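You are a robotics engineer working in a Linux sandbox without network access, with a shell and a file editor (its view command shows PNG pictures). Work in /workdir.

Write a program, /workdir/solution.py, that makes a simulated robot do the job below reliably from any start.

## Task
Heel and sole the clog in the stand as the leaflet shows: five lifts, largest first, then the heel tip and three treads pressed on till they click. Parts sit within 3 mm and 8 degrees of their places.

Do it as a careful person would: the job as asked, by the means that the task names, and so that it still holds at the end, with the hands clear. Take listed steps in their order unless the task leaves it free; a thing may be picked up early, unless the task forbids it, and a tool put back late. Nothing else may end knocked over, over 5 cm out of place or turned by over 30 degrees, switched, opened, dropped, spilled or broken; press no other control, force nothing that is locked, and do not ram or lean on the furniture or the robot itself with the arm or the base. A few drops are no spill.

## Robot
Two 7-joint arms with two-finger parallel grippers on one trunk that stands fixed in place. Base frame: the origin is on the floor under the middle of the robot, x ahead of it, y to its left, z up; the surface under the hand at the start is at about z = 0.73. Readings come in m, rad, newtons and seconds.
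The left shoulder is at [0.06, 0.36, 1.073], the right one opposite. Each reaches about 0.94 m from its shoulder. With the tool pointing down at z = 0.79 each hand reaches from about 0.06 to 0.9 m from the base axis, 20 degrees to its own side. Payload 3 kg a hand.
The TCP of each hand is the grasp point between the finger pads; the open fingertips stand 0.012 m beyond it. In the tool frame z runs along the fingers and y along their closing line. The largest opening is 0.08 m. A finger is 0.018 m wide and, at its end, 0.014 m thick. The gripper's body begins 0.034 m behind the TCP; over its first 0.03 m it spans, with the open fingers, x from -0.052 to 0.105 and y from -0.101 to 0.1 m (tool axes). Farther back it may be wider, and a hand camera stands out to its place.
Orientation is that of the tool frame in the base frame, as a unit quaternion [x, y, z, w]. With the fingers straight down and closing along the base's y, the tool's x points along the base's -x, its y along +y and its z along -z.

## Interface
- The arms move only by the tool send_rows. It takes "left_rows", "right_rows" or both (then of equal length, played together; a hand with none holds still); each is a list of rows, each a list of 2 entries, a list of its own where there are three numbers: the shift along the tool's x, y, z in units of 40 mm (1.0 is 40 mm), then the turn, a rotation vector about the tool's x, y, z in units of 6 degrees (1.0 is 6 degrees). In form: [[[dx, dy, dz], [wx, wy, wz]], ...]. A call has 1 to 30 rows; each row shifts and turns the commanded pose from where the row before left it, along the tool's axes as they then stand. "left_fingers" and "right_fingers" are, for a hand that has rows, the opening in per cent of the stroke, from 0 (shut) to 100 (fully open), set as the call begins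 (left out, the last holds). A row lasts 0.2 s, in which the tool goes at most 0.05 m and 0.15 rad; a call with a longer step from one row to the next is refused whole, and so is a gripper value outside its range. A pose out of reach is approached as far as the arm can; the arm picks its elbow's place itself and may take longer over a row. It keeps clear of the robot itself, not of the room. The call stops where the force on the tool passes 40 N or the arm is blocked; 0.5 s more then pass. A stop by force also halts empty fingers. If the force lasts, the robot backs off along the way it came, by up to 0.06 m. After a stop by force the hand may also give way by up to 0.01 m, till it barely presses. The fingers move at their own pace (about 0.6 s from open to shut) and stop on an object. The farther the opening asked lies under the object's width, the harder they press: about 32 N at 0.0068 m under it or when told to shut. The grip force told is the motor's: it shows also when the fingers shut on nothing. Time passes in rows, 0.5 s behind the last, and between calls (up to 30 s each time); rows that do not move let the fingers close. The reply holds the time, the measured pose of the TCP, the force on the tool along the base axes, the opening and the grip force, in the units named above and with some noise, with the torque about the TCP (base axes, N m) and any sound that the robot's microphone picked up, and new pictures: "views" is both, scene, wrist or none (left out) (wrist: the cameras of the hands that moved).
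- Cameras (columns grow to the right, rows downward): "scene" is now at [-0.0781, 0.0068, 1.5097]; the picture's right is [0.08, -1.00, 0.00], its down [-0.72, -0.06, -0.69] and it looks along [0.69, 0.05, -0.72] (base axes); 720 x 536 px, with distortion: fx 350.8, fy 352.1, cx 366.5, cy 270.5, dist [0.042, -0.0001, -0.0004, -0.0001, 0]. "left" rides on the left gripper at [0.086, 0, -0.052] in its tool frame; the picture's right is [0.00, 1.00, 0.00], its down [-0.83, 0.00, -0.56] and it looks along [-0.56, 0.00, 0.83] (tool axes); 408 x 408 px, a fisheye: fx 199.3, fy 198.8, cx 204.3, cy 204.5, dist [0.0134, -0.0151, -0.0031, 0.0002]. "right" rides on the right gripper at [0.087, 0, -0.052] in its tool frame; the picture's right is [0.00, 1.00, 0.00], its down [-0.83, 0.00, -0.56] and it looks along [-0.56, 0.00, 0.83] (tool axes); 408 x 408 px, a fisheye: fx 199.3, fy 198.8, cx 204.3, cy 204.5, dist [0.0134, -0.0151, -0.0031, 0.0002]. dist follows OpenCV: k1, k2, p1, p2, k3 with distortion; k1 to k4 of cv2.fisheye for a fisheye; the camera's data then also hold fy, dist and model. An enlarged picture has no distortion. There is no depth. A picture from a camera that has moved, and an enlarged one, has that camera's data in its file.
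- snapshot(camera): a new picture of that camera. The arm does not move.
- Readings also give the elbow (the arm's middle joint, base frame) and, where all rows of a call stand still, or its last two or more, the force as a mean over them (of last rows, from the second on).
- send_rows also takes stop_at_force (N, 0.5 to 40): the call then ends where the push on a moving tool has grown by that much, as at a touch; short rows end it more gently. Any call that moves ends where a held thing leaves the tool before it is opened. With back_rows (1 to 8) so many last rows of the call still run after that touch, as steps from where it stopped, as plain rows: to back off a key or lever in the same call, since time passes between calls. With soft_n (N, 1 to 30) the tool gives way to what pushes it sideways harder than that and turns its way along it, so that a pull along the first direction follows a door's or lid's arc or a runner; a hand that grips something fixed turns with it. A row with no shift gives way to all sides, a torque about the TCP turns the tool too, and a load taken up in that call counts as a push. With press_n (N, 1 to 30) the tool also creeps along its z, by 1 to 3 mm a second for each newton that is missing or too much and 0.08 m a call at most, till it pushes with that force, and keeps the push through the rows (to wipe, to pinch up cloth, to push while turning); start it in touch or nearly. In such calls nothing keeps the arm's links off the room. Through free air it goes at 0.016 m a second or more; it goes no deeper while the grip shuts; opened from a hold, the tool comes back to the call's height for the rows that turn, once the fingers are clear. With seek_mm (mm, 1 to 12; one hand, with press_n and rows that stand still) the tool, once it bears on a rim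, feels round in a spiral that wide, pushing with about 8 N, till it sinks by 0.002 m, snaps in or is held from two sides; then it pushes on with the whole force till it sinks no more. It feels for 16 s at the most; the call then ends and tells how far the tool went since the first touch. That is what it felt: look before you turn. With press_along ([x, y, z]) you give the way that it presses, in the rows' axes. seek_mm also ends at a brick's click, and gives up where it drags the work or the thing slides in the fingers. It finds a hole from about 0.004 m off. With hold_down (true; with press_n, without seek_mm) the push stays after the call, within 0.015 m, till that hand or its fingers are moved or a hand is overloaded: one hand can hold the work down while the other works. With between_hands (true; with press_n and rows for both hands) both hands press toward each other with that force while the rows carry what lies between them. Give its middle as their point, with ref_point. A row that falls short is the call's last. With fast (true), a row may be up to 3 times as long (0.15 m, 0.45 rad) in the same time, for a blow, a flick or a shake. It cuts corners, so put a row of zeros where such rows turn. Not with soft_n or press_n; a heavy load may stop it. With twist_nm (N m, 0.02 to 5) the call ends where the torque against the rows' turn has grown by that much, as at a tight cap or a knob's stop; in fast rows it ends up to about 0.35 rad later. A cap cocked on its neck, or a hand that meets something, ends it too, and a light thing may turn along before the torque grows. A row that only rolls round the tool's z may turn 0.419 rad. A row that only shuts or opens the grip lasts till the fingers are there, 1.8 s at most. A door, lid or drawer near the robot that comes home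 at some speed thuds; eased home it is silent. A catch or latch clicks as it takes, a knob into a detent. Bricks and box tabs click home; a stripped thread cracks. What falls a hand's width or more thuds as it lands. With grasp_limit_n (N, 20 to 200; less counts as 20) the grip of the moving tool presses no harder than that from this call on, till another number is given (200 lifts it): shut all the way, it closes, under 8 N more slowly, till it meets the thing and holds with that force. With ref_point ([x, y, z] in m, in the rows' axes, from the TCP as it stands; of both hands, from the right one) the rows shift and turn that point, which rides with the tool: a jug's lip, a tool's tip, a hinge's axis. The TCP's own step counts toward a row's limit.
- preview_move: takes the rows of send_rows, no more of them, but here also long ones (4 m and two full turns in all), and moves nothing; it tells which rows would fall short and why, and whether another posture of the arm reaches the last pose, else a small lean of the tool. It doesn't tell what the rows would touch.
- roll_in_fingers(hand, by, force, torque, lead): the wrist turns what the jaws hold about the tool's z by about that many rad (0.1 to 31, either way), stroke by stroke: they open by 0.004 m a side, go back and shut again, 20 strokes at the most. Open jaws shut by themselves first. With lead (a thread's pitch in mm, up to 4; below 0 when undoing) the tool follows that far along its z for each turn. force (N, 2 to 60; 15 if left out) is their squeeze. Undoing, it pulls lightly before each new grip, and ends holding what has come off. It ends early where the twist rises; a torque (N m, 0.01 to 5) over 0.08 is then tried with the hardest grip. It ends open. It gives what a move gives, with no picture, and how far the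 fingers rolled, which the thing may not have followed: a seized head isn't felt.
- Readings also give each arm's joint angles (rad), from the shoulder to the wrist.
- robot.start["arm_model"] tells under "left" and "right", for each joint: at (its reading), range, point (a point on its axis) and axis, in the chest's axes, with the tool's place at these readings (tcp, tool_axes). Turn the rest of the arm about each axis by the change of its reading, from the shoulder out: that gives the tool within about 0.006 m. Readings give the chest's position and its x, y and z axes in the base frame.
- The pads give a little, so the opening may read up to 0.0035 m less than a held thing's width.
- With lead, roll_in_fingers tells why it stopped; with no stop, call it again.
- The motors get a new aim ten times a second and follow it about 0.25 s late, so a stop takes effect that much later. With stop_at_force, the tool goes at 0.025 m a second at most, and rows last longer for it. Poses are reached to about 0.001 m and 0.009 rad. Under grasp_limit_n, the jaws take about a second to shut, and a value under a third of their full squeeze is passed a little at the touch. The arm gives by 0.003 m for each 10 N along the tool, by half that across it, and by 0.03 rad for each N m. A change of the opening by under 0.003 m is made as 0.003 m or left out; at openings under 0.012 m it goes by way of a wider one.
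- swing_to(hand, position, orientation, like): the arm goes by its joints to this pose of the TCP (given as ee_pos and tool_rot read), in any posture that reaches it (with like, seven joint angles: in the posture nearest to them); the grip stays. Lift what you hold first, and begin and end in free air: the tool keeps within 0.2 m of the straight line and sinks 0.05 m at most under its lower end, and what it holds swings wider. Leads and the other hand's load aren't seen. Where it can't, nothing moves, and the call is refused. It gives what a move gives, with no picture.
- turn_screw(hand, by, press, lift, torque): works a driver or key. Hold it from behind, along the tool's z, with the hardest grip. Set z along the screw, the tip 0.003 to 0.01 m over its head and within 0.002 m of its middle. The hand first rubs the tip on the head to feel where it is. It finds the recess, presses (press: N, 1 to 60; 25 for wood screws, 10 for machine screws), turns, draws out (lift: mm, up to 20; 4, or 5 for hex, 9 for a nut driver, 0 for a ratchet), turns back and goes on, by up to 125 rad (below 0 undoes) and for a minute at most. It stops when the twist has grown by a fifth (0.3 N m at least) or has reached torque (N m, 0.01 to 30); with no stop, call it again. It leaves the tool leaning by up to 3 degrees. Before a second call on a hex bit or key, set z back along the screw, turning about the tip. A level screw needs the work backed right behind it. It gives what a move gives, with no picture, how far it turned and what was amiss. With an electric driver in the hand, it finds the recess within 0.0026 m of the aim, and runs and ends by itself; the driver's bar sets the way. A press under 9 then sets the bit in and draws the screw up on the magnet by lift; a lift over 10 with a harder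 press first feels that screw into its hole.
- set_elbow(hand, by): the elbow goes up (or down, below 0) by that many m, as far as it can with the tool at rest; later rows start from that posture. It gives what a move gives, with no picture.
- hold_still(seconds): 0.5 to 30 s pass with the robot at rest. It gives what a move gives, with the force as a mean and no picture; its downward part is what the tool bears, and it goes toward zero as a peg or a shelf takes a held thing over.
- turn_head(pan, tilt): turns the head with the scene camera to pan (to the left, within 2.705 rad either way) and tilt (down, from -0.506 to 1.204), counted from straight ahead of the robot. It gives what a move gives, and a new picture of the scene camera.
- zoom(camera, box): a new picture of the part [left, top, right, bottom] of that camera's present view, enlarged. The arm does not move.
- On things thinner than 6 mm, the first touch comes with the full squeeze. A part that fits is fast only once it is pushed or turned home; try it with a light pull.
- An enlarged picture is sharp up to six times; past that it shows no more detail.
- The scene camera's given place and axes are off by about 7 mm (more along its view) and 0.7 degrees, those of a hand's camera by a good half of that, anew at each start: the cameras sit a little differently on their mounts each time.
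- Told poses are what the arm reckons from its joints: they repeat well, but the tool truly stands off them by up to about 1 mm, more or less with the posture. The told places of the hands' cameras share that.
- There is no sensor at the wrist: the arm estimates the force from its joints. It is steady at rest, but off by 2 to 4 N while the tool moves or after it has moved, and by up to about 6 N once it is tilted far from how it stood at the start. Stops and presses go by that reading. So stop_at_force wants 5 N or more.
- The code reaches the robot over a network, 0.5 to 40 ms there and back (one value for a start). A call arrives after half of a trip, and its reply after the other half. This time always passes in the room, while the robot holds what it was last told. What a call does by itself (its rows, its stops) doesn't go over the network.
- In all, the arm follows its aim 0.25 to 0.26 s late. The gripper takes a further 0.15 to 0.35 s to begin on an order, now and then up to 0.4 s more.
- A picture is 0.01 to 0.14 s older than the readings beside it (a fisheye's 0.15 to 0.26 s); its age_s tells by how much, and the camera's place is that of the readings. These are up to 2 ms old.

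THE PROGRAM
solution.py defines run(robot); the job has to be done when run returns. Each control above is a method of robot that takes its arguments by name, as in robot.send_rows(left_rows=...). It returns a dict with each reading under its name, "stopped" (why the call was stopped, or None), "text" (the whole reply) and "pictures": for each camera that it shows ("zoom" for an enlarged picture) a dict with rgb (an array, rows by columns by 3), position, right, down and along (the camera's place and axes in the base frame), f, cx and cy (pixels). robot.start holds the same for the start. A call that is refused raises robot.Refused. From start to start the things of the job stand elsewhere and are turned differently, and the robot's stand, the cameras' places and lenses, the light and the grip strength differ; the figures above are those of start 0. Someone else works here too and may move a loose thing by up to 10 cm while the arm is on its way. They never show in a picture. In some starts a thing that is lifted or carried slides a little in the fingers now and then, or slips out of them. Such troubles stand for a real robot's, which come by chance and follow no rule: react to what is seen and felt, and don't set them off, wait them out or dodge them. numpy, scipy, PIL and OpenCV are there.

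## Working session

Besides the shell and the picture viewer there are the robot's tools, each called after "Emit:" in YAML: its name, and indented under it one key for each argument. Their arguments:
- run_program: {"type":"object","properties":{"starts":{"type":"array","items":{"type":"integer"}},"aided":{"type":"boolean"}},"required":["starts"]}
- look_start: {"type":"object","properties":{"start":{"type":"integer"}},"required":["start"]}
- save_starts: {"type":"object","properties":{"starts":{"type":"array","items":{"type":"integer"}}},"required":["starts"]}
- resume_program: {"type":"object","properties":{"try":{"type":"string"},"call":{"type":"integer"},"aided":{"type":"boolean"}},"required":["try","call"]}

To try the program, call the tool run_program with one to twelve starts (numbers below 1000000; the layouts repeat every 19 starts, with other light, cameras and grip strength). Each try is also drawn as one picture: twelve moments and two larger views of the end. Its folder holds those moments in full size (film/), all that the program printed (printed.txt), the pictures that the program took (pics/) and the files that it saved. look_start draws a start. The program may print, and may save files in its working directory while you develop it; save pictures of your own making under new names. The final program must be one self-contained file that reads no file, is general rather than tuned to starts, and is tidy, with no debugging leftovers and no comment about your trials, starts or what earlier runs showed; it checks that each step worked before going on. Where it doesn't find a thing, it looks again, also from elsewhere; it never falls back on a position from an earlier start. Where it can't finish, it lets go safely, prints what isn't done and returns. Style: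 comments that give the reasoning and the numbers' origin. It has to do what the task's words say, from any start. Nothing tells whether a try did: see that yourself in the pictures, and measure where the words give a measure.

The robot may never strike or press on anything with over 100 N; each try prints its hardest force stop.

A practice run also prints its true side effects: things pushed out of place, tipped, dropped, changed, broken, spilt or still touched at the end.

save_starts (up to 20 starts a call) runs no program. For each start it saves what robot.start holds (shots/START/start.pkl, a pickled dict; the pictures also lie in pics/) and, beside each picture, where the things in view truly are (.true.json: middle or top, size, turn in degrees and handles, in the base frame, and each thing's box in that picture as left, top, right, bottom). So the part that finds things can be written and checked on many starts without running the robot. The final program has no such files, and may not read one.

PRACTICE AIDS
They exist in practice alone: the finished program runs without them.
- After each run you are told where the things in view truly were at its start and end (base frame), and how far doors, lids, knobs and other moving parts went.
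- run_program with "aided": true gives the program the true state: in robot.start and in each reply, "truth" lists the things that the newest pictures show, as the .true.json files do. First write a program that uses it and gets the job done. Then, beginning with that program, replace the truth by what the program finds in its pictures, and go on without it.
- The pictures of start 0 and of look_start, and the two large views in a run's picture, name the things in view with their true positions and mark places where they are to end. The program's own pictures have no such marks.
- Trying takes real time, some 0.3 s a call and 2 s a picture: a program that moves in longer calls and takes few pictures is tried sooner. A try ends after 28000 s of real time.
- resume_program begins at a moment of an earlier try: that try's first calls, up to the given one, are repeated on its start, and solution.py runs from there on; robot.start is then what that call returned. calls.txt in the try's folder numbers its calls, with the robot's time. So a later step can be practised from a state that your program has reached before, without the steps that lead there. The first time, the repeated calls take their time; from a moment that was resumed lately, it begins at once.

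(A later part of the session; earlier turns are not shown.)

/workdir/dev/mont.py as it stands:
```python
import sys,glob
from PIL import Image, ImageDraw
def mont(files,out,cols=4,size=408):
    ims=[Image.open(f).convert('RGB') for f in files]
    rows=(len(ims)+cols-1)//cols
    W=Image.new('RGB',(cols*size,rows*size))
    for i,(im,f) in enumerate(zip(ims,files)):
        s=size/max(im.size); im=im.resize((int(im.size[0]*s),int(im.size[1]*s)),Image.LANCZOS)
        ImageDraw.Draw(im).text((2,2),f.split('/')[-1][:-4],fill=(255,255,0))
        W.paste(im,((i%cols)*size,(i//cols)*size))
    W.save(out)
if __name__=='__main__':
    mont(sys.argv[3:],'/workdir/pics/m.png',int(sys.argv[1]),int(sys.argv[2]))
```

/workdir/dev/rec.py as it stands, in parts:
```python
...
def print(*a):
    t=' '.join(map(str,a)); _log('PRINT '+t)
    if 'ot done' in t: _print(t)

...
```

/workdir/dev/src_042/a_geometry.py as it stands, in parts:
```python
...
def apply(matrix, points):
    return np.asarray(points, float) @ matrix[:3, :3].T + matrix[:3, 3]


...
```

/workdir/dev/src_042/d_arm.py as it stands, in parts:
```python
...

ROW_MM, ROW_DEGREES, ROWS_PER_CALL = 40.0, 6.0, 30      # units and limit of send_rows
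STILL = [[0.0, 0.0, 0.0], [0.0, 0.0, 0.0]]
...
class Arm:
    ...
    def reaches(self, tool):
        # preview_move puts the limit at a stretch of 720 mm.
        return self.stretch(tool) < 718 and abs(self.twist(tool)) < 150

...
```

Emit:
run_program:
  starts: [3009,3010,3011,3012,3013,3014,3015,3016,3017,3018]
  aided: false

```text
start 3009: the program ran to its end; ended at 815 s after 372 calls; force stops 0; side effects: none; picture: runs/042_start3009/film.png
truly, at the start (base frame, m): largest heel lift middle [0.81, 0.073, 0.741], turned -82.0 degrees; large heel lift middle [0.73, 0.201, 0.741], turned -64.0 degrees; medium heel lift middle [0.692, 0.089, 0.741], turned -151.0 degrees; small heel lift middle [0.827, -0.021, 0.741], turned 138.0 degrees; smallest heel lift middle [0.836, 0.153, 0.741], turned -152.0 degrees; black heel tip middle [0.887, -0.113, 0.741], turned -109.0 degrees; ball tread middle [0.701, -0.328, 0.741], turned -32.0 degrees; front tread middle [0.755, -0.496, 0.739], turned -15.0 degrees; toe plate middle [0.603, -0.406, 0.735], turned -141.0 degrees; unfinished wooden clog middle [0.725, -0.12, 0.792], turned -90.0 degrees; iron shoe stand middle [0.725, -0.12, 0.774], turned -90.0 degrees
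truly, at the end (base frame, m): largest heel lift middle [0.726, -0.028, 0.781], turned -90.0 degrees; large heel lift middle [0.726, -0.029, 0.791], turned -90.0 degrees; medium heel lift middle [0.726, -0.03, 0.801], turned -90.0 degrees; small heel lift middle [0.726, -0.031, 0.811], turned -90.0 degrees; smallest heel lift middle [0.726, -0.033, 0.821], turned -89.0 degrees; black heel tip middle [0.726, -0.033, 0.832], turned -90.0 degrees; ball tread middle [0.727, -0.147, 0.831], turned -90.0 degrees; front tread middle [0.727, -0.181, 0.831], turned -90.0 degrees; toe plate middle [0.727, -0.215, 0.831], turned -90.0 degrees
smallest lift: stopped in row 7 (left hand): the held thing left the tool; the commanded pose is now the measured one; trying again
heel tip: stopped in row 5 (right hand): the held thing left the tool; the commanded pose is now the measured one; trying again
front tread: it sits on top of its posts; trying again
Done: all nine parts are on the clog.

start 3010: the program ran to its end; ended at 897 s after 384 calls; force stops 0; side effects: none; picture: runs/042_start3010/film.png
truly, at the start (base frame, m): largest heel lift middle [0.715, 0.258, 0.741], turned -61.0 degrees; large heel lift middle [0.559, 0.417, 0.741], turned -146.0 degrees; medium heel lift middle [0.586, 0.334, 0.741], turned 12.0 degrees; small heel lift middle [0.678, 0.035, 0.741], turned 30.0 degrees; smallest heel lift middle [0.74, 0.391, 0.741], turned -158.0 degrees; black heel tip middle [0.738, 0.155, 0.741], turned -46.0 degrees; ball tread middle [0.453, -0.034, 0.735], turned 168.0 degrees; front tread middle [0.394, -0.166, 0.735], turned -143.0 degrees; toe plate middle [0.562, -0.284, 0.74], turned -21.0 degrees; unfinished wooden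 clog middle [0.575, 0.08, 0.792], turned -90.0 degrees; finished wooden clog middle [0.702, -0.145, 0.778], turned -90.0 degrees; iron shoe stand middle [0.575, 0.08, 0.774], turned -90.0 degrees; teal work mat middle [0.63, 0.08, 0.733], turned -90.0 degrees
truly, at the end (base frame, m): largest heel lift middle [0.576, 0.171, 0.781], turned -89.0 degrees; large heel lift middle [0.575, 0.17, 0.791], turned -90.0 degrees; medium heel lift middle [0.575, 0.169, 0.801], turned -90.0 degrees; small heel lift middle [0.575, 0.168, 0.811], turned -90.0 degrees; smallest heel lift middle [0.575, 0.167, 0.821], turned -90.0 degrees; black heel tip middle [0.576, 0.166, 0.832], turned -90.0 degrees; ball tread middle [0.576, 0.052, 0.831], turned -90.0 degrees; front tread middle [0.576, 0.018, 0.831], turned -90.0 degrees; toe plate middle [0.577, -0.016, 0.831], turned -90.0 degrees
small lift: stopped in row 4 (left hand): the held thing left the tool; the commanded pose is now the measured one; trying again
small lift: it has moved; trying again
Done: all nine parts are on the clog.

start 3011: the program ran to its end; ended at 594 s after 278 calls; force stops 0; side effects: none; picture: runs/042_start3011/film.png
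truly, at the start (base frame, m): largest heel lift middle [0.66, 0.223, 0.741], turned -82.0 degrees; large heel lift middle [0.578, 0.35, 0.741], turned 49.0 degrees; medium heel lift middle [0.487, 0.23, 0.739], turned 130.0 degrees; small heel lift middle [0.724, 0.147, 0.741], turned 1.0 degrees; smallest heel lift middle [0.698, 0.345, 0.741], turned 127.0 degrees; black heel tip middle [0.666, 0.056, 0.741], turned -59.0 degrees; ball tread middle [0.569, -0.158, 0.741], turned -145.0 degrees; front tread middle [0.496, -0.34, 0.739], turned 115.0 degrees; toe plate middle [0.437, -0.259, 0.735], turned 51.0 degrees; unfinished wooden clog middle [0.575, 0.03, 0.792], turned -90.0 degrees; finished wooden clog middle [0.702, -0.195, 0.778], turned -90.0 degrees; iron shoe stand middle [0.575, 0.03, 0.774], turned -90.0 degrees; teal work mat middle [0.63, 0.03, 0.733], turned -90.0 degrees; clog leaflet middle [0.876, 0.018, 0.863], turned -91.0 degrees
truly, at the end (base frame, m): largest heel lift middle [0.577, 0.12, 0.781], turned -90.0 degrees; large heel lift middle [0.576, 0.119, 0.791], turned -91.0 degrees; medium heel lift middle [0.577, 0.119, 0.801], turned -90.0 degrees; small heel lift middle [0.576, 0.118, 0.811], turned -90.0 degrees; smallest heel lift middle [0.577, 0.117, 0.821], turned -91.0 degrees; black heel tip middle [0.576, 0.116, 0.832], turned -90.0 degrees; ball tread middle [0.576, 0.002, 0.831], turned -90.0 degrees; front tread middle [0.576, -0.032, 0.831], turned -90.0 degrees; toe plate middle [0.576, -0.066, 0.831], turned -90.0 degrees; green shorts middle [0.746, 0.562, 0.763], its own corners (two of the hem, then the upper outer ends) [[0.701, 0.573, 0.731], [0.709, 0.444, 0.731], [0.814, 0.444, 0.736], [0.839, 0.593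, 0.732]], the middle of its top edge [0.766, 0.487, 0.731], 18% lying open
Done: all nine parts are on the clog.

start 3012: the program ran to its end; ended at 1030 s after 441 calls; force stops 0; side effects: none; picture: runs/042_start3012/film.png
truly, at the start (base frame, m): largest heel lift middle [0.652, 0.237, 0.741], turned 166.0 degrees; large heel lift middle [0.587, 0.376, 0.741], turned -164.0 degrees; medium heel lift middle [0.506, 0.212, 0.741], turned -98.0 degrees; small heel lift middle [0.735, 0.252, 0.741], turned -155.0 degrees; smallest heel lift middle [0.702, 0.331, 0.741], turned 93.0 degrees; black heel tip middle [0.694, 0.02, 0.741], turned -74.0 degrees; ball tread middle [0.585, -0.284, 0.741], turned 22.0 degrees; front tread middle [0.61, -0.158, 0.741], turned 49.0 degrees; toe plate middle [0.497, -0.33, 0.74], turned 29.0 degrees; unfinished wooden clog middle [0.575, 0.03, 0.792], turned -90.0 degrees; finished wooden clog middle [0.702, -0.195, 0.778], turned -90.0 degrees; iron shoe stand middle [0.575, 0.03, 0.774], turned -90.0 degrees; teal work mat middle [0.63, 0.03, 0.733], turned -90.0 degrees; green shorts middle [0.746, 0.562, 0.763], its own corners (two of the hem, then the upper outer ends) [[0.701, 0.573, 0.731], [0.709, 0.444, 0.731], [0.814, 0.444, 0.736], [0.839, 0.593, 0.732]], the middle of its top edge [0.766, 0.487, 0.731], 18% lying open; clog leaflet middle [0.887, 0.1, 0.863], turned -90.0 degrees
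truly, at the end (base frame, m): largest heel lift middle [0.577, 0.121, 0.781], turned -90.0 degrees; large heel lift middle [0.576, 0.12, 0.791], turned -89.0 degrees; medium heel lift middle [0.577, 0.118, 0.801], turned -89.0 degrees; small heel lift middle [0.576, 0.117, 0.811], turned -89.0 degrees; smallest heel lift middle [0.576, 0.116, 0.821], turned -89.0 degrees; black heel tip middle [0.576, 0.115, 0.832], turned -90.0 degrees; ball tread middle [0.576, 0.002, 0.831], turned -90.0 degrees; front tread middle [0.576, -0.032, 0.831], turned -90.0 degrees; toe plate middle [0.577, -0.066, 0.831], turned -90.0 degrees; green shorts middle [0.746, 0.562, 0.763], its own corners (two of the hem, then the upper outer ends) [[0.701, 0.573, 0.731], [0.709, 0.444, 0.731], [0.814, 0.444, 0.736], [0.839, 0.593, 0.732]], the middle of its top edge [0.766, 0.487, 0.731], 18% lying open
smallest lift: it has moved; trying again
toe plate: it has moved; trying again
toe plate: stopped in row 4 (right hand): the held thing left the tool; the commanded pose is now the measured one; trying again
front tread: it is not in the fingers; trying again
Done: all nine parts are on the clog.

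start 3013: the program ran to its end; ended at 694 s after 320 calls; force stops 0; side effects: none; picture: runs/042_start3013/film.png
truly, at the start (base frame, m): largest heel lift middle [0.791, 0.029, 0.741], turned 176.0 degrees; large heel lift middle [0.589, 0.211, 0.739], turned 77.0 degrees; medium heel lift middle [0.857, 0.271, 0.741], turned -172.0 degrees; small heel lift middle [0.796, -0.064, 0.741], turned 60.0 degrees; smallest heel lift middle [0.68, 0.168, 0.741], turned 11.0 degrees; black heel tip middle [0.838, 0.191, 0.741], turned -131.0 degrees; ball tread middle [0.74, -0.399, 0.738], turned -102.0 degrees; front tread middle [0.586, -0.32, 0.739], turned 109.0 degrees; toe plate middle [0.45, -0.156, 0.735], turned 103.0 degrees; unfinished wooden clog middle [0.675, -0.02, 0.792], turned -90.0 degrees; iron shoe stand middle [0.675, -0.02, 0.774], turned -90.0 degrees; teal work mat middle [0.73, -0.02, 0.733], turned -90.0 degrees; finished wooden clog middle [0.802, -0.245, 0.778], turned -90.0 degrees
truly, at the end (base frame, m): largest heel lift middle [0.676, 0.07, 0.781], turned -90.0 degrees; large heel lift middle [0.676, 0.069, 0.791], turned -90.0 degrees; medium heel lift middle [0.676, 0.068, 0.801], turned -90.0 degrees; small heel lift middle [0.676, 0.067, 0.811], turned -90.0 degrees; smallest heel lift middle [0.676, 0.067, 0.821], turned -90.0 degrees; black heel tip middle [0.676, 0.065, 0.832], turned -90.0 degrees; ball tread middle [0.676, -0.048, 0.831], turned -90.0 degrees; front tread middle [0.676, -0.082, 0.831], turned -90.0 degrees; toe plate middle [0.677, -0.116, 0.831], turned -90.0 degrees
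Done: all nine parts are on the clog.

start 3014: the program ran to its end; ended at 661 s after 300 calls; force stops 0; side effects: none; picture: runs/042_start3014/film.png
truly, at the start (base frame, m): largest heel lift middle [0.791, 0.176, 0.741], turned -75.0 degrees; large heel lift middle [0.587, 0.289, 0.741], turned -114.0 degrees; medium heel lift middle [0.601, 0.199, 0.741], turned -65.0 degrees; small heel lift middle [0.712, 0.159, 0.741], turned 161.0 degrees; smallest heel lift middle [0.728, 0.253, 0.741], turned -178.0 degrees; black heel tip middle [0.742, -0.083, 0.741], turned 137.0 degrees; ball tread middle [0.544, -0.36, 0.74], turned -41.0 degrees; front tread middle [0.498, -0.164, 0.735], turned -132.0 degrees; toe plate middle [0.583, -0.274, 0.741], turned 67.0 degrees; unfinished wooden clog middle [0.625, -0.02, 0.792], turned -90.0 degrees; iron shoe stand middle [0.625, -0.02, 0.774], turned -90.0 degrees; teal work mat middle [0.68, -0.02, 0.733], turned -90.0 degrees; finished wooden clog middle [0.752, -0.245, 0.778], turned -90.0 degrees
truly, at the end (base frame, m): largest heel lift middle [0.626, 0.071, 0.781], turned -90.0 degrees; large heel lift middle [0.626, 0.07, 0.791], turned -89.0 degrees; medium heel lift middle [0.627, 0.07, 0.801], turned -90.0 degrees; small heel lift middle [0.626, 0.068, 0.811], turned -90.0 degrees; smallest heel lift middle [0.626, 0.068, 0.821], turned -90.0 degrees; black heel tip middle [0.626, 0.067, 0.832], turned -90.0 degrees; ball tread middle [0.627, -0.047, 0.831], turned -90.0 degrees; front tread middle [0.627, -0.081, 0.831], turned -90.0 degrees; toe plate middle [0.627, -0.115, 0.831], turned -90.0 degrees
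heel tip: it has moved; trying again
Done: all nine parts are on the clog.

start 3015: the program ran to its end; ended at 808 s after 346 calls; force stops 0; side effects: none; picture: runs/042_start3015/film.png
truly, at the start (base frame, m): largest heel lift middle [0.698, 0.125, 0.741], turned -170.0 degrees; large heel lift middle [0.733, 0.216, 0.741], turned -71.0 degrees; medium heel lift middle [0.57, 0.281, 0.741], turned 23.0 degrees; small heel lift middle [0.664, -0.078, 0.741], turned 178.0 degrees; smallest heel lift middle [0.568, 0.149, 0.741], turned 82.0 degrees; black heel tip middle [0.679, -0.14, 0.741], turned -5.0 degrees; ball tread middle [0.478, -0.265, 0.738], turned 69.0 degrees; front tread middle [0.506, -0.334, 0.741], turned 121.0 degrees; toe plate middle [0.544, -0.43, 0.741], turned -134.0 degrees; unfinished wooden clog middle [0.575, -0.07, 0.792], turned -90.0 degrees; finished wooden clog middle [0.702, -0.295, 0.778], turned -90.0 degrees; iron shoe stand middle [0.575, -0.07, 0.774], turned -90.0 degrees; teal work mat middle [0.63, -0.07, 0.733], turned -90.0 degrees
truly, at the end (base frame, m): largest heel lift middle [0.576, 0.02, 0.781], turned -90.0 degrees; large heel lift middle [0.576, 0.018, 0.791], turned -90.0 degrees; medium heel lift middle [0.576, 0.017, 0.801], turned -90.0 degrees; small heel lift middle [0.577, 0.016, 0.811], turned -90.0 degrees; smallest heel lift middle [0.577, 0.015, 0.821], turned -90.0 degrees; black heel tip middle [0.576, 0.014, 0.832], turned -90.0 degrees; ball tread middle [0.576, -0.099, 0.831], turned -90.0 degrees; front tread middle [0.576, -0.133, 0.831], turned -90.0 degrees; toe plate middle [0.576, -0.167, 0.831], turned -90.0 degrees; green shorts middle [0.746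, 0.463, 0.763], its own corners (two of the hem, then the upper outer ends) [[0.7, 0.473, 0.731], [0.709, 0.344, 0.731], [0.813, 0.345, 0.736], [0.839, 0.493, 0.732]], the middle of its top edge [0.766, 0.387, 0.731], 18% lying open; finished wooden clog middle [0.702, -0.295, 0.778], turned -90.0 degrees
largest lift: it has moved; trying again
Done: all nine parts are on the clog.

start 3016: the program ran to its end; ended at 1422 s after 542 calls; force stops 0; side effects: none; picture: runs/042_start3016/film.png
truly, at the start (base frame, m): largest heel lift middle [0.66, 0.173, 0.741], turned -82.0 degrees; large heel lift middle [0.671, 0.313, 0.741], turned -90.0 degrees; medium heel lift middle [0.557, 0.169, 0.741], turned 45.0 degrees; small heel lift middle [0.679, 0.088, 0.741], turned 19.0 degrees; smallest heel lift middle [0.572, 0.352, 0.739], turned 1.0 degrees; black heel tip middle [0.741, -0.015, 0.741], turned -37.0 degrees; ball tread middle [0.533, -0.221, 0.741], turned -11.0 degrees; front tread middle [0.569, -0.296, 0.741], turned -90.0 degrees; toe plate middle [0.598, -0.214, 0.741], turned 89.0 degrees; unfinished wooden clog middle [0.575, -0.02, 0.792], turned -90.0 degrees; finished wooden clog middle [0.702, -0.245, 0.778], turned -90.0 degrees; iron shoe stand middle [0.575, -0.02, 0.774], turned -90.0 degrees; green shorts middle [0.746, 0.512, 0.763], its own corners (two of the hem, then the upper outer ends) [[0.7, 0.523, 0.731], [0.709, 0.394, 0.731], [0.814, 0.394, 0.736], [0.839, 0.543, 0.732]], the middle of its top edge [0.766, 0.437, 0.731], 18% lying open; teal work mat middle [0.63, -0.02, 0.733], turned -90.0 degrees; clog leaflet middle [0.896, -0.143, 0.863], turned -88.0 degrees
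truly, at the end (base frame, m): largest heel lift middle [0.617, 0.06, 0.794], turned -102.0 degrees; large heel lift middle [0.615, 0.059, 0.804], turned -101.0 degrees; medium heel lift middle [0.613, 0.058, 0.813], turned -101.0 degrees; small heel lift middle [0.611, 0.057, 0.823], turned -102.0 degrees; smallest heel lift middle [0.609, 0.056, 0.833], turned -102.0 degrees; black heel tip middle [0.608, 0.055, 0.844], turned -102.0 degrees; ball tread middle [0.41, -0.029, 0.735], turned -90.0 degrees; front tread middle [0.569, -0.296, 0.741], turned -90.0 degrees; toe plate middle [0.569, -0.124, 0.839], turned -112.0 degrees; green shorts middle [0.746, 0.512, 0.763], its own corners (two of the hem, then the upper outer ends) [[0.7, 0.523, 0.731], [0.709, 0.394, 0.731], [0.814, 0.394, 0.736], [0.839, 0.543, 0.732]], the middle of its top edge [0.766, 0.437, 0.731], 18% lying open
heel tip: it has moved; trying again
ball tread: stopped in row 13 (right hand): the held thing left the tool; the commanded pose is now the measured one; trying again
ball tread: it is not to be seen
front tread: it is not to be seen
Not done: ball tread, front tread

start 3017: the program ran to its end; ended at 715 s after 323 calls; force stops 0; side effects: none; picture: runs/042_start3017/film.png
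truly, at the start (base frame, m): largest heel lift middle [0.662, 0.138, 0.741], turned -82.0 degrees; large heel lift middle [0.504, 0.264, 0.741], turned 39.0 degrees; medium heel lift middle [0.49, 0.073, 0.739], turned -2.0 degrees; small heel lift middle [0.695, 0.008, 0.741], turned -29.0 degrees; smallest heel lift middle [0.71, 0.255, 0.741], turned 57.0 degrees; black heel tip middle [0.733, -0.101, 0.741], turned 36.0 degrees; ball tread middle [0.404, -0.171, 0.735], turned 16.0 degrees; front tread middle [0.485, -0.417, 0.739], turned -126.0 degrees; toe plate middle [0.601, -0.318, 0.741], turned 169.0 degrees; unfinished wooden clog middle [0.575, -0.07, 0.792], turned -90.0 degrees; finished wooden clog middle [0.702, -0.295, 0.778], turned -90.0 degrees; iron shoe stand middle [0.575, -0.07, 0.774], turned -90.0 degrees; teal work mat middle [0.63, -0.07, 0.733], turned -90.0 degrees; clog leaflet middle [0.886, -0.125, 0.863], turned -90.0 degrees; green shorts middle [0.746, 0.463, 0.763], its own corners (two of the hem, then the upper outer ends) [[0.7, 0.473, 0.731], [0.709, 0.344, 0.731], [0.813, 0.345, 0.736], [0.839, 0.493, 0.732]], the middle of its top edge [0.766, 0.387, 0.731], 18% lying open
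truly, at the end (base frame, m): largest heel lift middle [0.575, 0.021, 0.781], turned -90.0 degrees; large heel lift middle [0.575, 0.02, 0.791], turned -90.0 degrees; medium heel lift middle [0.575, 0.019, 0.801], turned -90.0 degrees; small heel lift middle [0.575, 0.018, 0.811], turned -90.0 degrees; smallest heel lift middle [0.575, 0.016, 0.821], turned -90.0 degrees; black heel tip middle [0.575, 0.015, 0.832], turned -90.0 degrees; ball tread middle [0.575, -0.098, 0.831], turned -90.0 degrees; front tread middle [0.575, -0.132, 0.831], turned -90.0 degrees; toe plate middle [0.575, -0.166, 0.831], turned -90.0 degrees; green shorts middle [0.746, 0.463, 0.763], its own corners (two of the hem, then the upper outer ends) [[0.7, 0.473, 0.731], [0.709, 0.344, 0.731], [0.813, 0.345, 0.736], [0.839, 0.493, 0.732]], the middle of its top edge [0.766, 0.387, 0.731], 18% lying open; finished wooden clog middle [0.702, -0.295, 0.778], turned -90.0 degrees
heel tip: it sits on top of its posts; trying again
Done: all nine parts are on the clog.

start 3018: the program ran to its end; ended at 616 s after 294 calls; force stops 0; side effects: none; picture: runs/042_start3018/film.png
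truly, at the start (base frame, m): largest heel lift middle [0.719, 0.201, 0.741], turned 100.0 degrees; large heel lift middle [0.611, 0.257, 0.741], turned -122.0 degrees; medium heel lift middle [0.49, 0.278, 0.74], turned 117.0 degrees; small heel lift middle [0.705, 0.1, 0.741], turned -96.0 degrees; smallest heel lift middle [0.731, 0.311, 0.741], turned -115.0 degrees; black heel tip middle [0.75, -0.034, 0.741], turned 171.0 degrees; ball tread middle [0.458, -0.206, 0.735], turned 143.0 degrees; front tread middle [0.517, -0.393, 0.739], turned -180.0 degrees; toe plate middle [0.62, -0.432, 0.735], turned -103.0 degrees; unfinished wooden clog middle [0.575, -0.02, 0.792], turned -90.0 degrees; finished wooden clog middle [0.702, -0.245, 0.778], turned -90.0 degrees; iron shoe stand middle [0.575, -0.02, 0.774], turned -90.0 degrees; teal work mat middle [0.63, -0.02, 0.733], turned -90.0 degrees; green shorts middle [0.746, 0.512, 0.763], its own corners (two of the hem, then the upper outer ends) [[0.7, 0.523, 0.731], [0.709, 0.394, 0.731], [0.814, 0.394, 0.736], [0.839, 0.543, 0.732]], the middle of its top edge [0.766, 0.437, 0.731], 18% lying open; clog leaflet middle [0.894, -0.047, 0.863], turned -91.0 degrees
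truly, at the end (base frame, m): largest heel lift middle [0.574, 0.071, 0.781], turned -90.0 degrees; large heel lift middle [0.574, 0.07, 0.791], turned -90.0 degrees; medium heel lift middle [0.574, 0.07, 0.801], turned -90.0 degrees; small heel lift middle [0.575, 0.068, 0.811], turned -90.0 degrees; smallest heel lift middle [0.574, 0.067, 0.821], turned -90.0 degrees; black heel tip middle [0.575, 0.066, 0.832], turned -90.0 degrees; ball tread middle [0.574, -0.047, 0.831], turned -90.0 degrees; front tread middle [0.574, -0.081, 0.831], turned -90.0 degrees; toe plate middle [0.574, -0.115, 0.831], turned -90.0 degrees; green shorts middle [0.746, 0.512, 0.763], its own corners (two of the hem, then the upper outer ends) [[0.7, 0.523, 0.731], [0.709, 0.394, 0.731], [0.814, 0.394, 0.736], [0.839, 0.543, 0.732]], the middle of its top edge [0.766, 0.437, 0.731], 18% lying open
Done: all nine parts are on the clog.
```

View /workdir/runs/042_start3016/film.png

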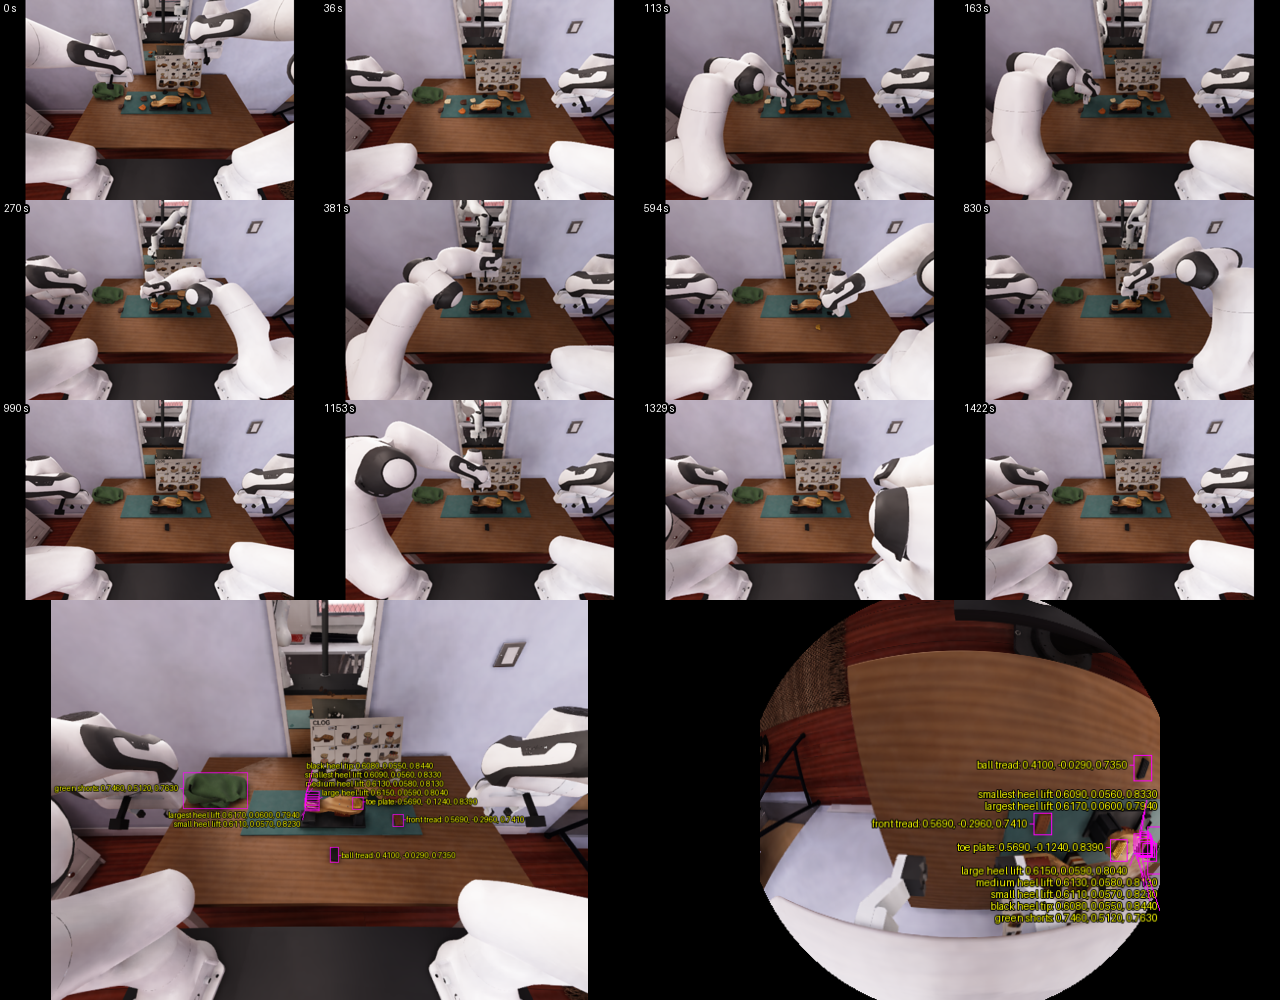

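```bash
cd /workdir; R=runs/042_start3016; sed -n '255,345p' $R/calls.txt | sed 's/send_rows/S/; s/ s / /; s/preview_move/P/' | tr '\n' ';'; echo; ls $R/pics | grep png | sed 's/.png//' | tail -n +68 | head -60 | tr '\n' ' '
```

```text
255 596.8 S;256 600.4 S;257 600.4 P;258 606.7 S;259 606.7 zoom;260 608.5 S;261 611.2 S;262 613.3 S;263 614.9 S;264 617.0 S;265 617.0 zoom;266 623.6 S;267 625.4 S;268 625.4 zoom;269 625.5 zoom;270 627.4 S;271 627.5 zoom;272 629.0 S;273 630.5 S;274 632.1 S;275 635.0 S;276 637.5 S;277 640.5 S;278 642.2 S;279 643.7 S;280 643.8 zoom;281 646.9 S;282 646.9 zoom;283 652.4 S;284 657.8 S;285 657.8 P;286 664.0 S;287 664.0 zoom;288 665.7 S;289 668.7 S;290 670.6 S;291 672.1 S;292 674.0 S;293 674.1 zoom;294 678.1 S;295 679.8 S;296 682.1 S;297 684.4 S;298 684.4 snapshot;299 690.3 S;300 690.4 snapshot;301 696.8 S;302 696.8 snapshot;303 704.5 S;304 707.4 S;305 707.5 snapshot;306 721.7 S;307 725.2 S;308 725.3 zoom;309 730.5 S;310 730.5 zoom;311 736.0 S;312 736.0 zoom;313 742.5 S;314 742.6 zoom;315 749.3 S;316 749.3 zoom;317 754.9 S;318 754.9 zoom;319 775.8 S;320 775.8 zoom;321 786.0 S;322 787.7 S;323 787.7 zoom;324 792.5 S;325 792.5 zoom;326 797.4 S;327 797.4 zoom;328 804.0 S;329 807.5 S;330 807.5 zoom;331 809.8 S;332 816.4 S;333 819.9 S;334 819.9 P;335 822.5 S;336 822.5 zoom;337 824.5 S;338 827.2 S;339 829.5 S;340 831.0 S;341 832.5 S;342 834.1 S;343 835.6 S;344 835.6 zoom;345 839.9 S;
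280_zoom 286_zoom 295_zoom 300_zoom 306_zoom 309_zoom 310_zoom 313_zoom 322_zoom 324_zoom 330_zoom 336_zoom 341_right 343_right 345_right 349_right 352_zoom 354_zoom 356_zoom 359_zoom 361_zoom 363_zoom 365_zoom 369_zoom 371_zoom 373_zoom 376_zoom 382_zoom 391_zoom 398_zoom 403_zoom 410_zoom 412_zoom 413_zoom 422_right 424_right 426_right 429_right 432_right 436_left 438_left 440_left 443_left 445_left 450_scene 452_right 454_right 456_right 459_right 461_right 465_left 467_left 469_left 472_left 474_left 479_scene 481_right 483_right 485_right 488_right 
```

```bash
cd /workdir && R=runs/042_start3016; sed -n '345,365p' $R/calls.txt | sed 's/send_rows/S/; s/ s / /; s/preview_move/P/' | tr '\n' ';'; P=$R/pics; python3 dev/mont.py 4 300 $P/345_right.png $P/365_zoom.png $P/369_zoom.png $P/373_zoom.png $P/376_zoom.png $P/382_zoom.png $P/391_zoom.png $P/398_zoom.png $P/403_zoom.png $P/410_zoom.png $P/412_zoom.png $P/413_zoom.png
```

```text
345 839.9 S;346 846.4 S;347 849.5 S;348 852.1 S;349 854.2 S;350 856.9 S;351 856.9 zoom;352 858.8 S;353 861.4 S;354 861.4 P;355 867.8 S;356 867.8 zoom;357 869.5 S;358 872.2 S;359 874.2 S;360 875.7 S;361 877.8 S;362 877.9 zoom;363 880.5 S;364 880.5 zoom;365 880.6 zoom;
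```

View /workdir/pics/m.png

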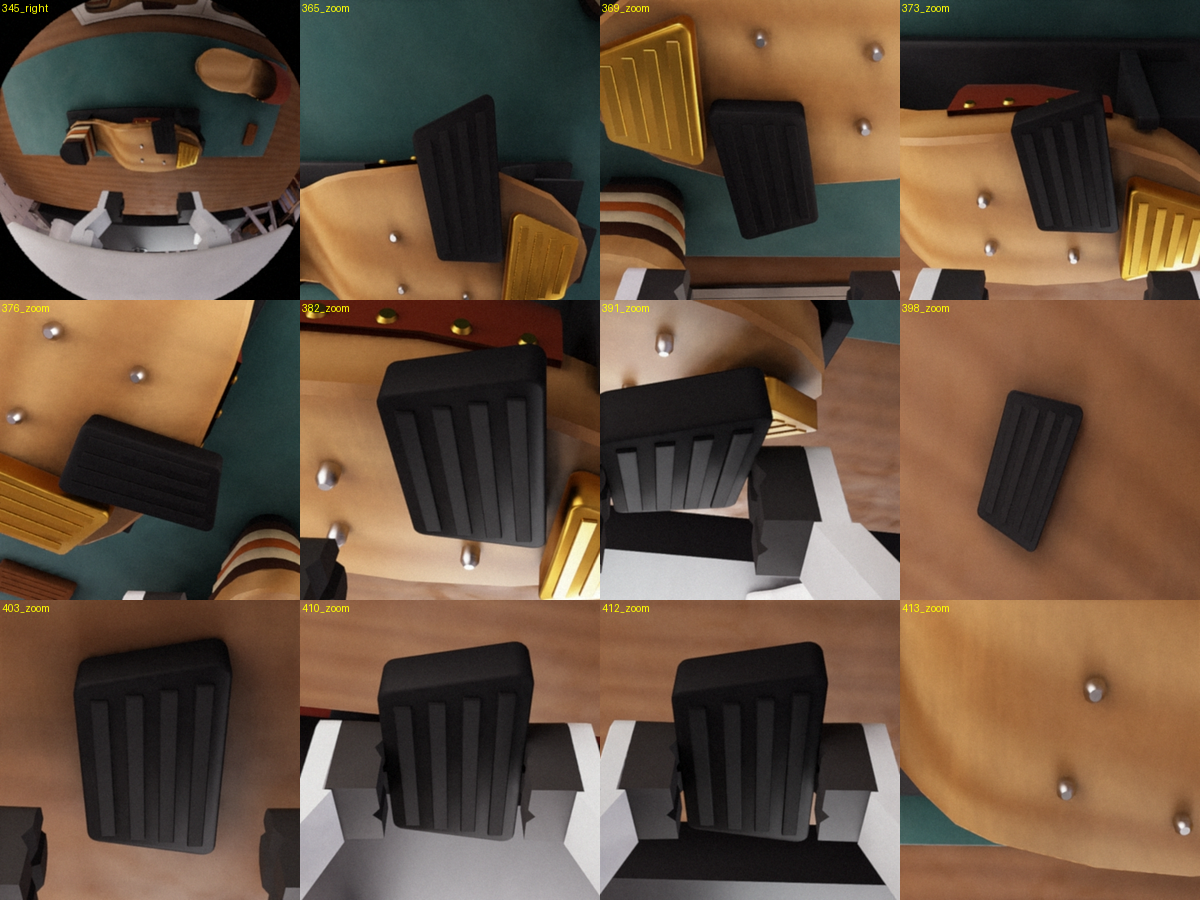

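```bash
cd /workdir && cat > solution.py <<'EOF'
import numpy as np
from scipy.spatial.transform import Rotation as R
def show(tag,r):
    t=[(x['name'][:12],np.round(1000*np.array(x.get('centre',x.get('middle',[0,0,0])))).tolist()) for x in r.get('truth',[]) if any(k in x['name'] for k in('ball','toe','unfin','stand'))] if isinstance(r.get('truth'),list) else r.get('truth')
    print(tag,np.round(1000*np.array(r['right_ee_pos']),1),r['right_tool_rot'],'F',r['right_ft_force'],'T',r['right_ft_torque'],'w',r['right_grip_width'],r.get('heard'),r.get('stopped'),str(t)[:260])
def run(robot):
    show('start',robot.start)
    show('snap',robot.snapshot(camera='right'))
    robot.zoom(camera='right',box=[120,120,290,290])
    r=robot.send_rows(right_rows=[[[0,0,0],[0,0,0]]]*6,right_fingers=0,views='wrist'); show('shut',r)
    robot.zoom(camera='right',box=[120,120,290,290])
    for i in range(5):
        up=R.from_quat(r['right_tool_rot']).inv().apply([0,0,3/40]).tolist()
        r=robot.send_rows(right_rows=[[up,[0,0,0]]]+[[[0,0,0],[0,0,0]]]*4,views='wrist'); show('up',r)
    robot.zoom(camera='right',box=[120,120,290,290])
EOF
```

```text
(no output)
```

Emit:
resume_program:
  try: "runs/042_start3016"
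  call: 338
  aided: true

```text
start 3016: the program crashed; ended at 827 s after 1 calls; force stops 0; side effects: none; picture: runs/043_start3016/film.png
truly, at the start (base frame, m): largest heel lift middle [0.66, 0.173, 0.741], turned -82.0 degrees; large heel lift middle [0.671, 0.313, 0.741], turned -90.0 degrees; medium heel lift middle [0.557, 0.169, 0.741], turned 45.0 degrees; small heel lift middle [0.679, 0.088, 0.741], turned 19.0 degrees; smallest heel lift middle [0.572, 0.352, 0.739], turned 1.0 degrees; black heel tip middle [0.741, -0.015, 0.741], turned -37.0 degrees; ball tread middle [0.533, -0.221, 0.741], turned -11.0 degrees; front tread middle [0.569, -0.296, 0.741], turned -90.0 degrees; toe plate middle [0.598, -0.214, 0.741], turned 89.0 degrees; unfinished wooden clog middle [0.575, -0.02, 0.792], turned -90.0 degrees; finished wooden clog middle [0.702, -0.245, 0.778], turned -90.0 degrees; iron shoe stand middle [0.575, -0.02, 0.774], turned -90.0 degrees; green shorts middle [0.746, 0.512, 0.763], its own corners (two of the hem, then the upper outer ends) [[0.7, 0.523, 0.731], [0.709, 0.394, 0.731], [0.814, 0.394, 0.736], [0.839, 0.543, 0.732]], the middle of its top edge [0.766, 0.437, 0.731], 18% lying open; teal work mat middle [0.63, -0.02, 0.733], turned -90.0 degrees; clog leaflet middle [0.896, -0.143, 0.863], turned -88.0 degrees
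truly, at the end (base frame, m): largest heel lift middle [0.576, 0.07, 0.781], turned -90.0 degrees; large heel lift middle [0.576, 0.069, 0.791], turned -90.0 degrees; medium heel lift middle [0.576, 0.068, 0.801], turned -90.0 degrees; small heel lift middle [0.576, 0.067, 0.811], turned -90.0 degrees; smallest heel lift middle [0.576, 0.066, 0.821], turned -91.0 degrees; black heel tip middle [0.576, 0.065, 0.832], turned -90.0 degrees; ball tread middle [0.605, -0.08, 0.831], turned -81.0 degrees; front tread middle [0.569, -0.296, 0.741], turned -90.0 degrees; toe plate middle [0.576, -0.116, 0.831], turned -90.0 degrees; unfinished wooden clog middle [0.576, -0.02, 0.792], turned -90.0 degrees; iron shoe stand middle [0.575, -0.02, 0.774], turned -90.0 degrees; teal work mat middle [0.63, -0.02, 0.733], turned -90.0 degrees; finished wooden clog middle [0.702, -0.245, 0.778], turned -90.0 degrees; clog leaflet middle [0.896, -0.143, 0.863], turned -88.0 degrees; green shorts middle [0.746, 0.512, 0.763], its own corners (two of the hem, then the upper outer ends) [[0.7, 0.523, 0.731], [0.709, 0.394, 0.731], [0.814, 0.394, 0.736], [0.839, 0.543, 0.732]], the middle of its top edge [0.766, 0.437, 0.731], 18% lying open
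start [609.2 -95.8 842.4] [0.993, 0.086, -0.084, -0.001] F [2.1, -1.4, 1.1] T [0.19, 0.1, 0.11] w 0.0731 None None [('ball tread', [605.0, -80.0, 831.0]), ('toe plate', [576.0, -116.0, 831.0]), ('unfinished w', [576.0, -20.0, 792.0]), ('iron shoe st', [575.0, -20.0, 774.0])]
Traceback (most recent call last):
  File "solution.py", line 8, in run
    show('snap',robot.snapshot(camera='right'))
    ~~~~^^^^^^^^^^^^^^^^^^^^^^^^^^^^^^^^^^^^^^^
  File "solution.py", line 5, in show
    print(tag,np.round(1000*np.array(r['right_ee_pos']),1),r['right_tool_rot'],'F',r['right_ft_force'],'T',r['right_ft_torque'],'w',r['right_grip_width'],r.get('heard'),r.get('stopped'),str(t)[:260])
                                     ~^^^^^^^^^^^^^^^^
KeyError: 'right_ee_pos'
```

```bash
cd /workdir; ls; ls dev; wc -l src/*.py; cat dev/build.sh
```

```text
__pycache__
dev
pics
runs
shots
solution.py
src
start0
base.py
batch.py
brief.py
build.sh
calls.py
e1.py
e2.py
e3.py
e4.py
e5.py
e6.py
e7.py
e8.py
e9.py
ed.py
g1.py
g2.py
g3.py
g4.py
g5.py
g6.py
g7.py
g8.py
geo.py
heads.py
joints.py
lib.py
log.py
mont.py
prep.py
rec.py
res.py
solution_036.py
solution_042.py
src_025
src_027
src_035
src_042
story.py
sum.py
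t1.py
t10.py
t11.py
t12.py
t13.py
t14.py
t15.py
t16.py
t17.py
t18.py
t19.py
t2.py
t20.py
t21.py
t22.py
t23.py
t24.py
t25.py
t26.py
t27.py
t28.py
t29.py
t3.py
t30.py
t31.py
t32.py
t33.py
t34.py
t35.py
t36.py
t4.py
t40.py
t41.py
t42.py
t43.py
t44.py
t45.py
t46.py
t47.py
t48.py
t49.py
t5.py
t50.py
t51.py
t52.py
t53.py
t54.py
t55.py
t56.py
t57.py
t58.py
t59.py
t6.py
t60.py
t7.py
t8.py
t9.py
truth.json
why.py
why2.py
x1.py
x2.py
x3.py
x4.py
x5.py
x6.py
x7.py
x8.py
x9.py
   133 src/a_geometry.py
   290 src/b_shapes.py
   375 src/c_vision.py
   175 src/d_arm.py
   403 src/e_bench.py
   671 src/f_job.py
  2047 total
#!/bin/bash
# usage: dev/build.sh [final | extra files...]
cd /workdir
if [ "$1" = final ]; then cat src/*.py | grep -v 'DBG(' > solution.py; else cat src/*.py "$@" dev/rec.py > solution.py; fi
python3 -m py_compile solution.py && wc -l solution.py
```

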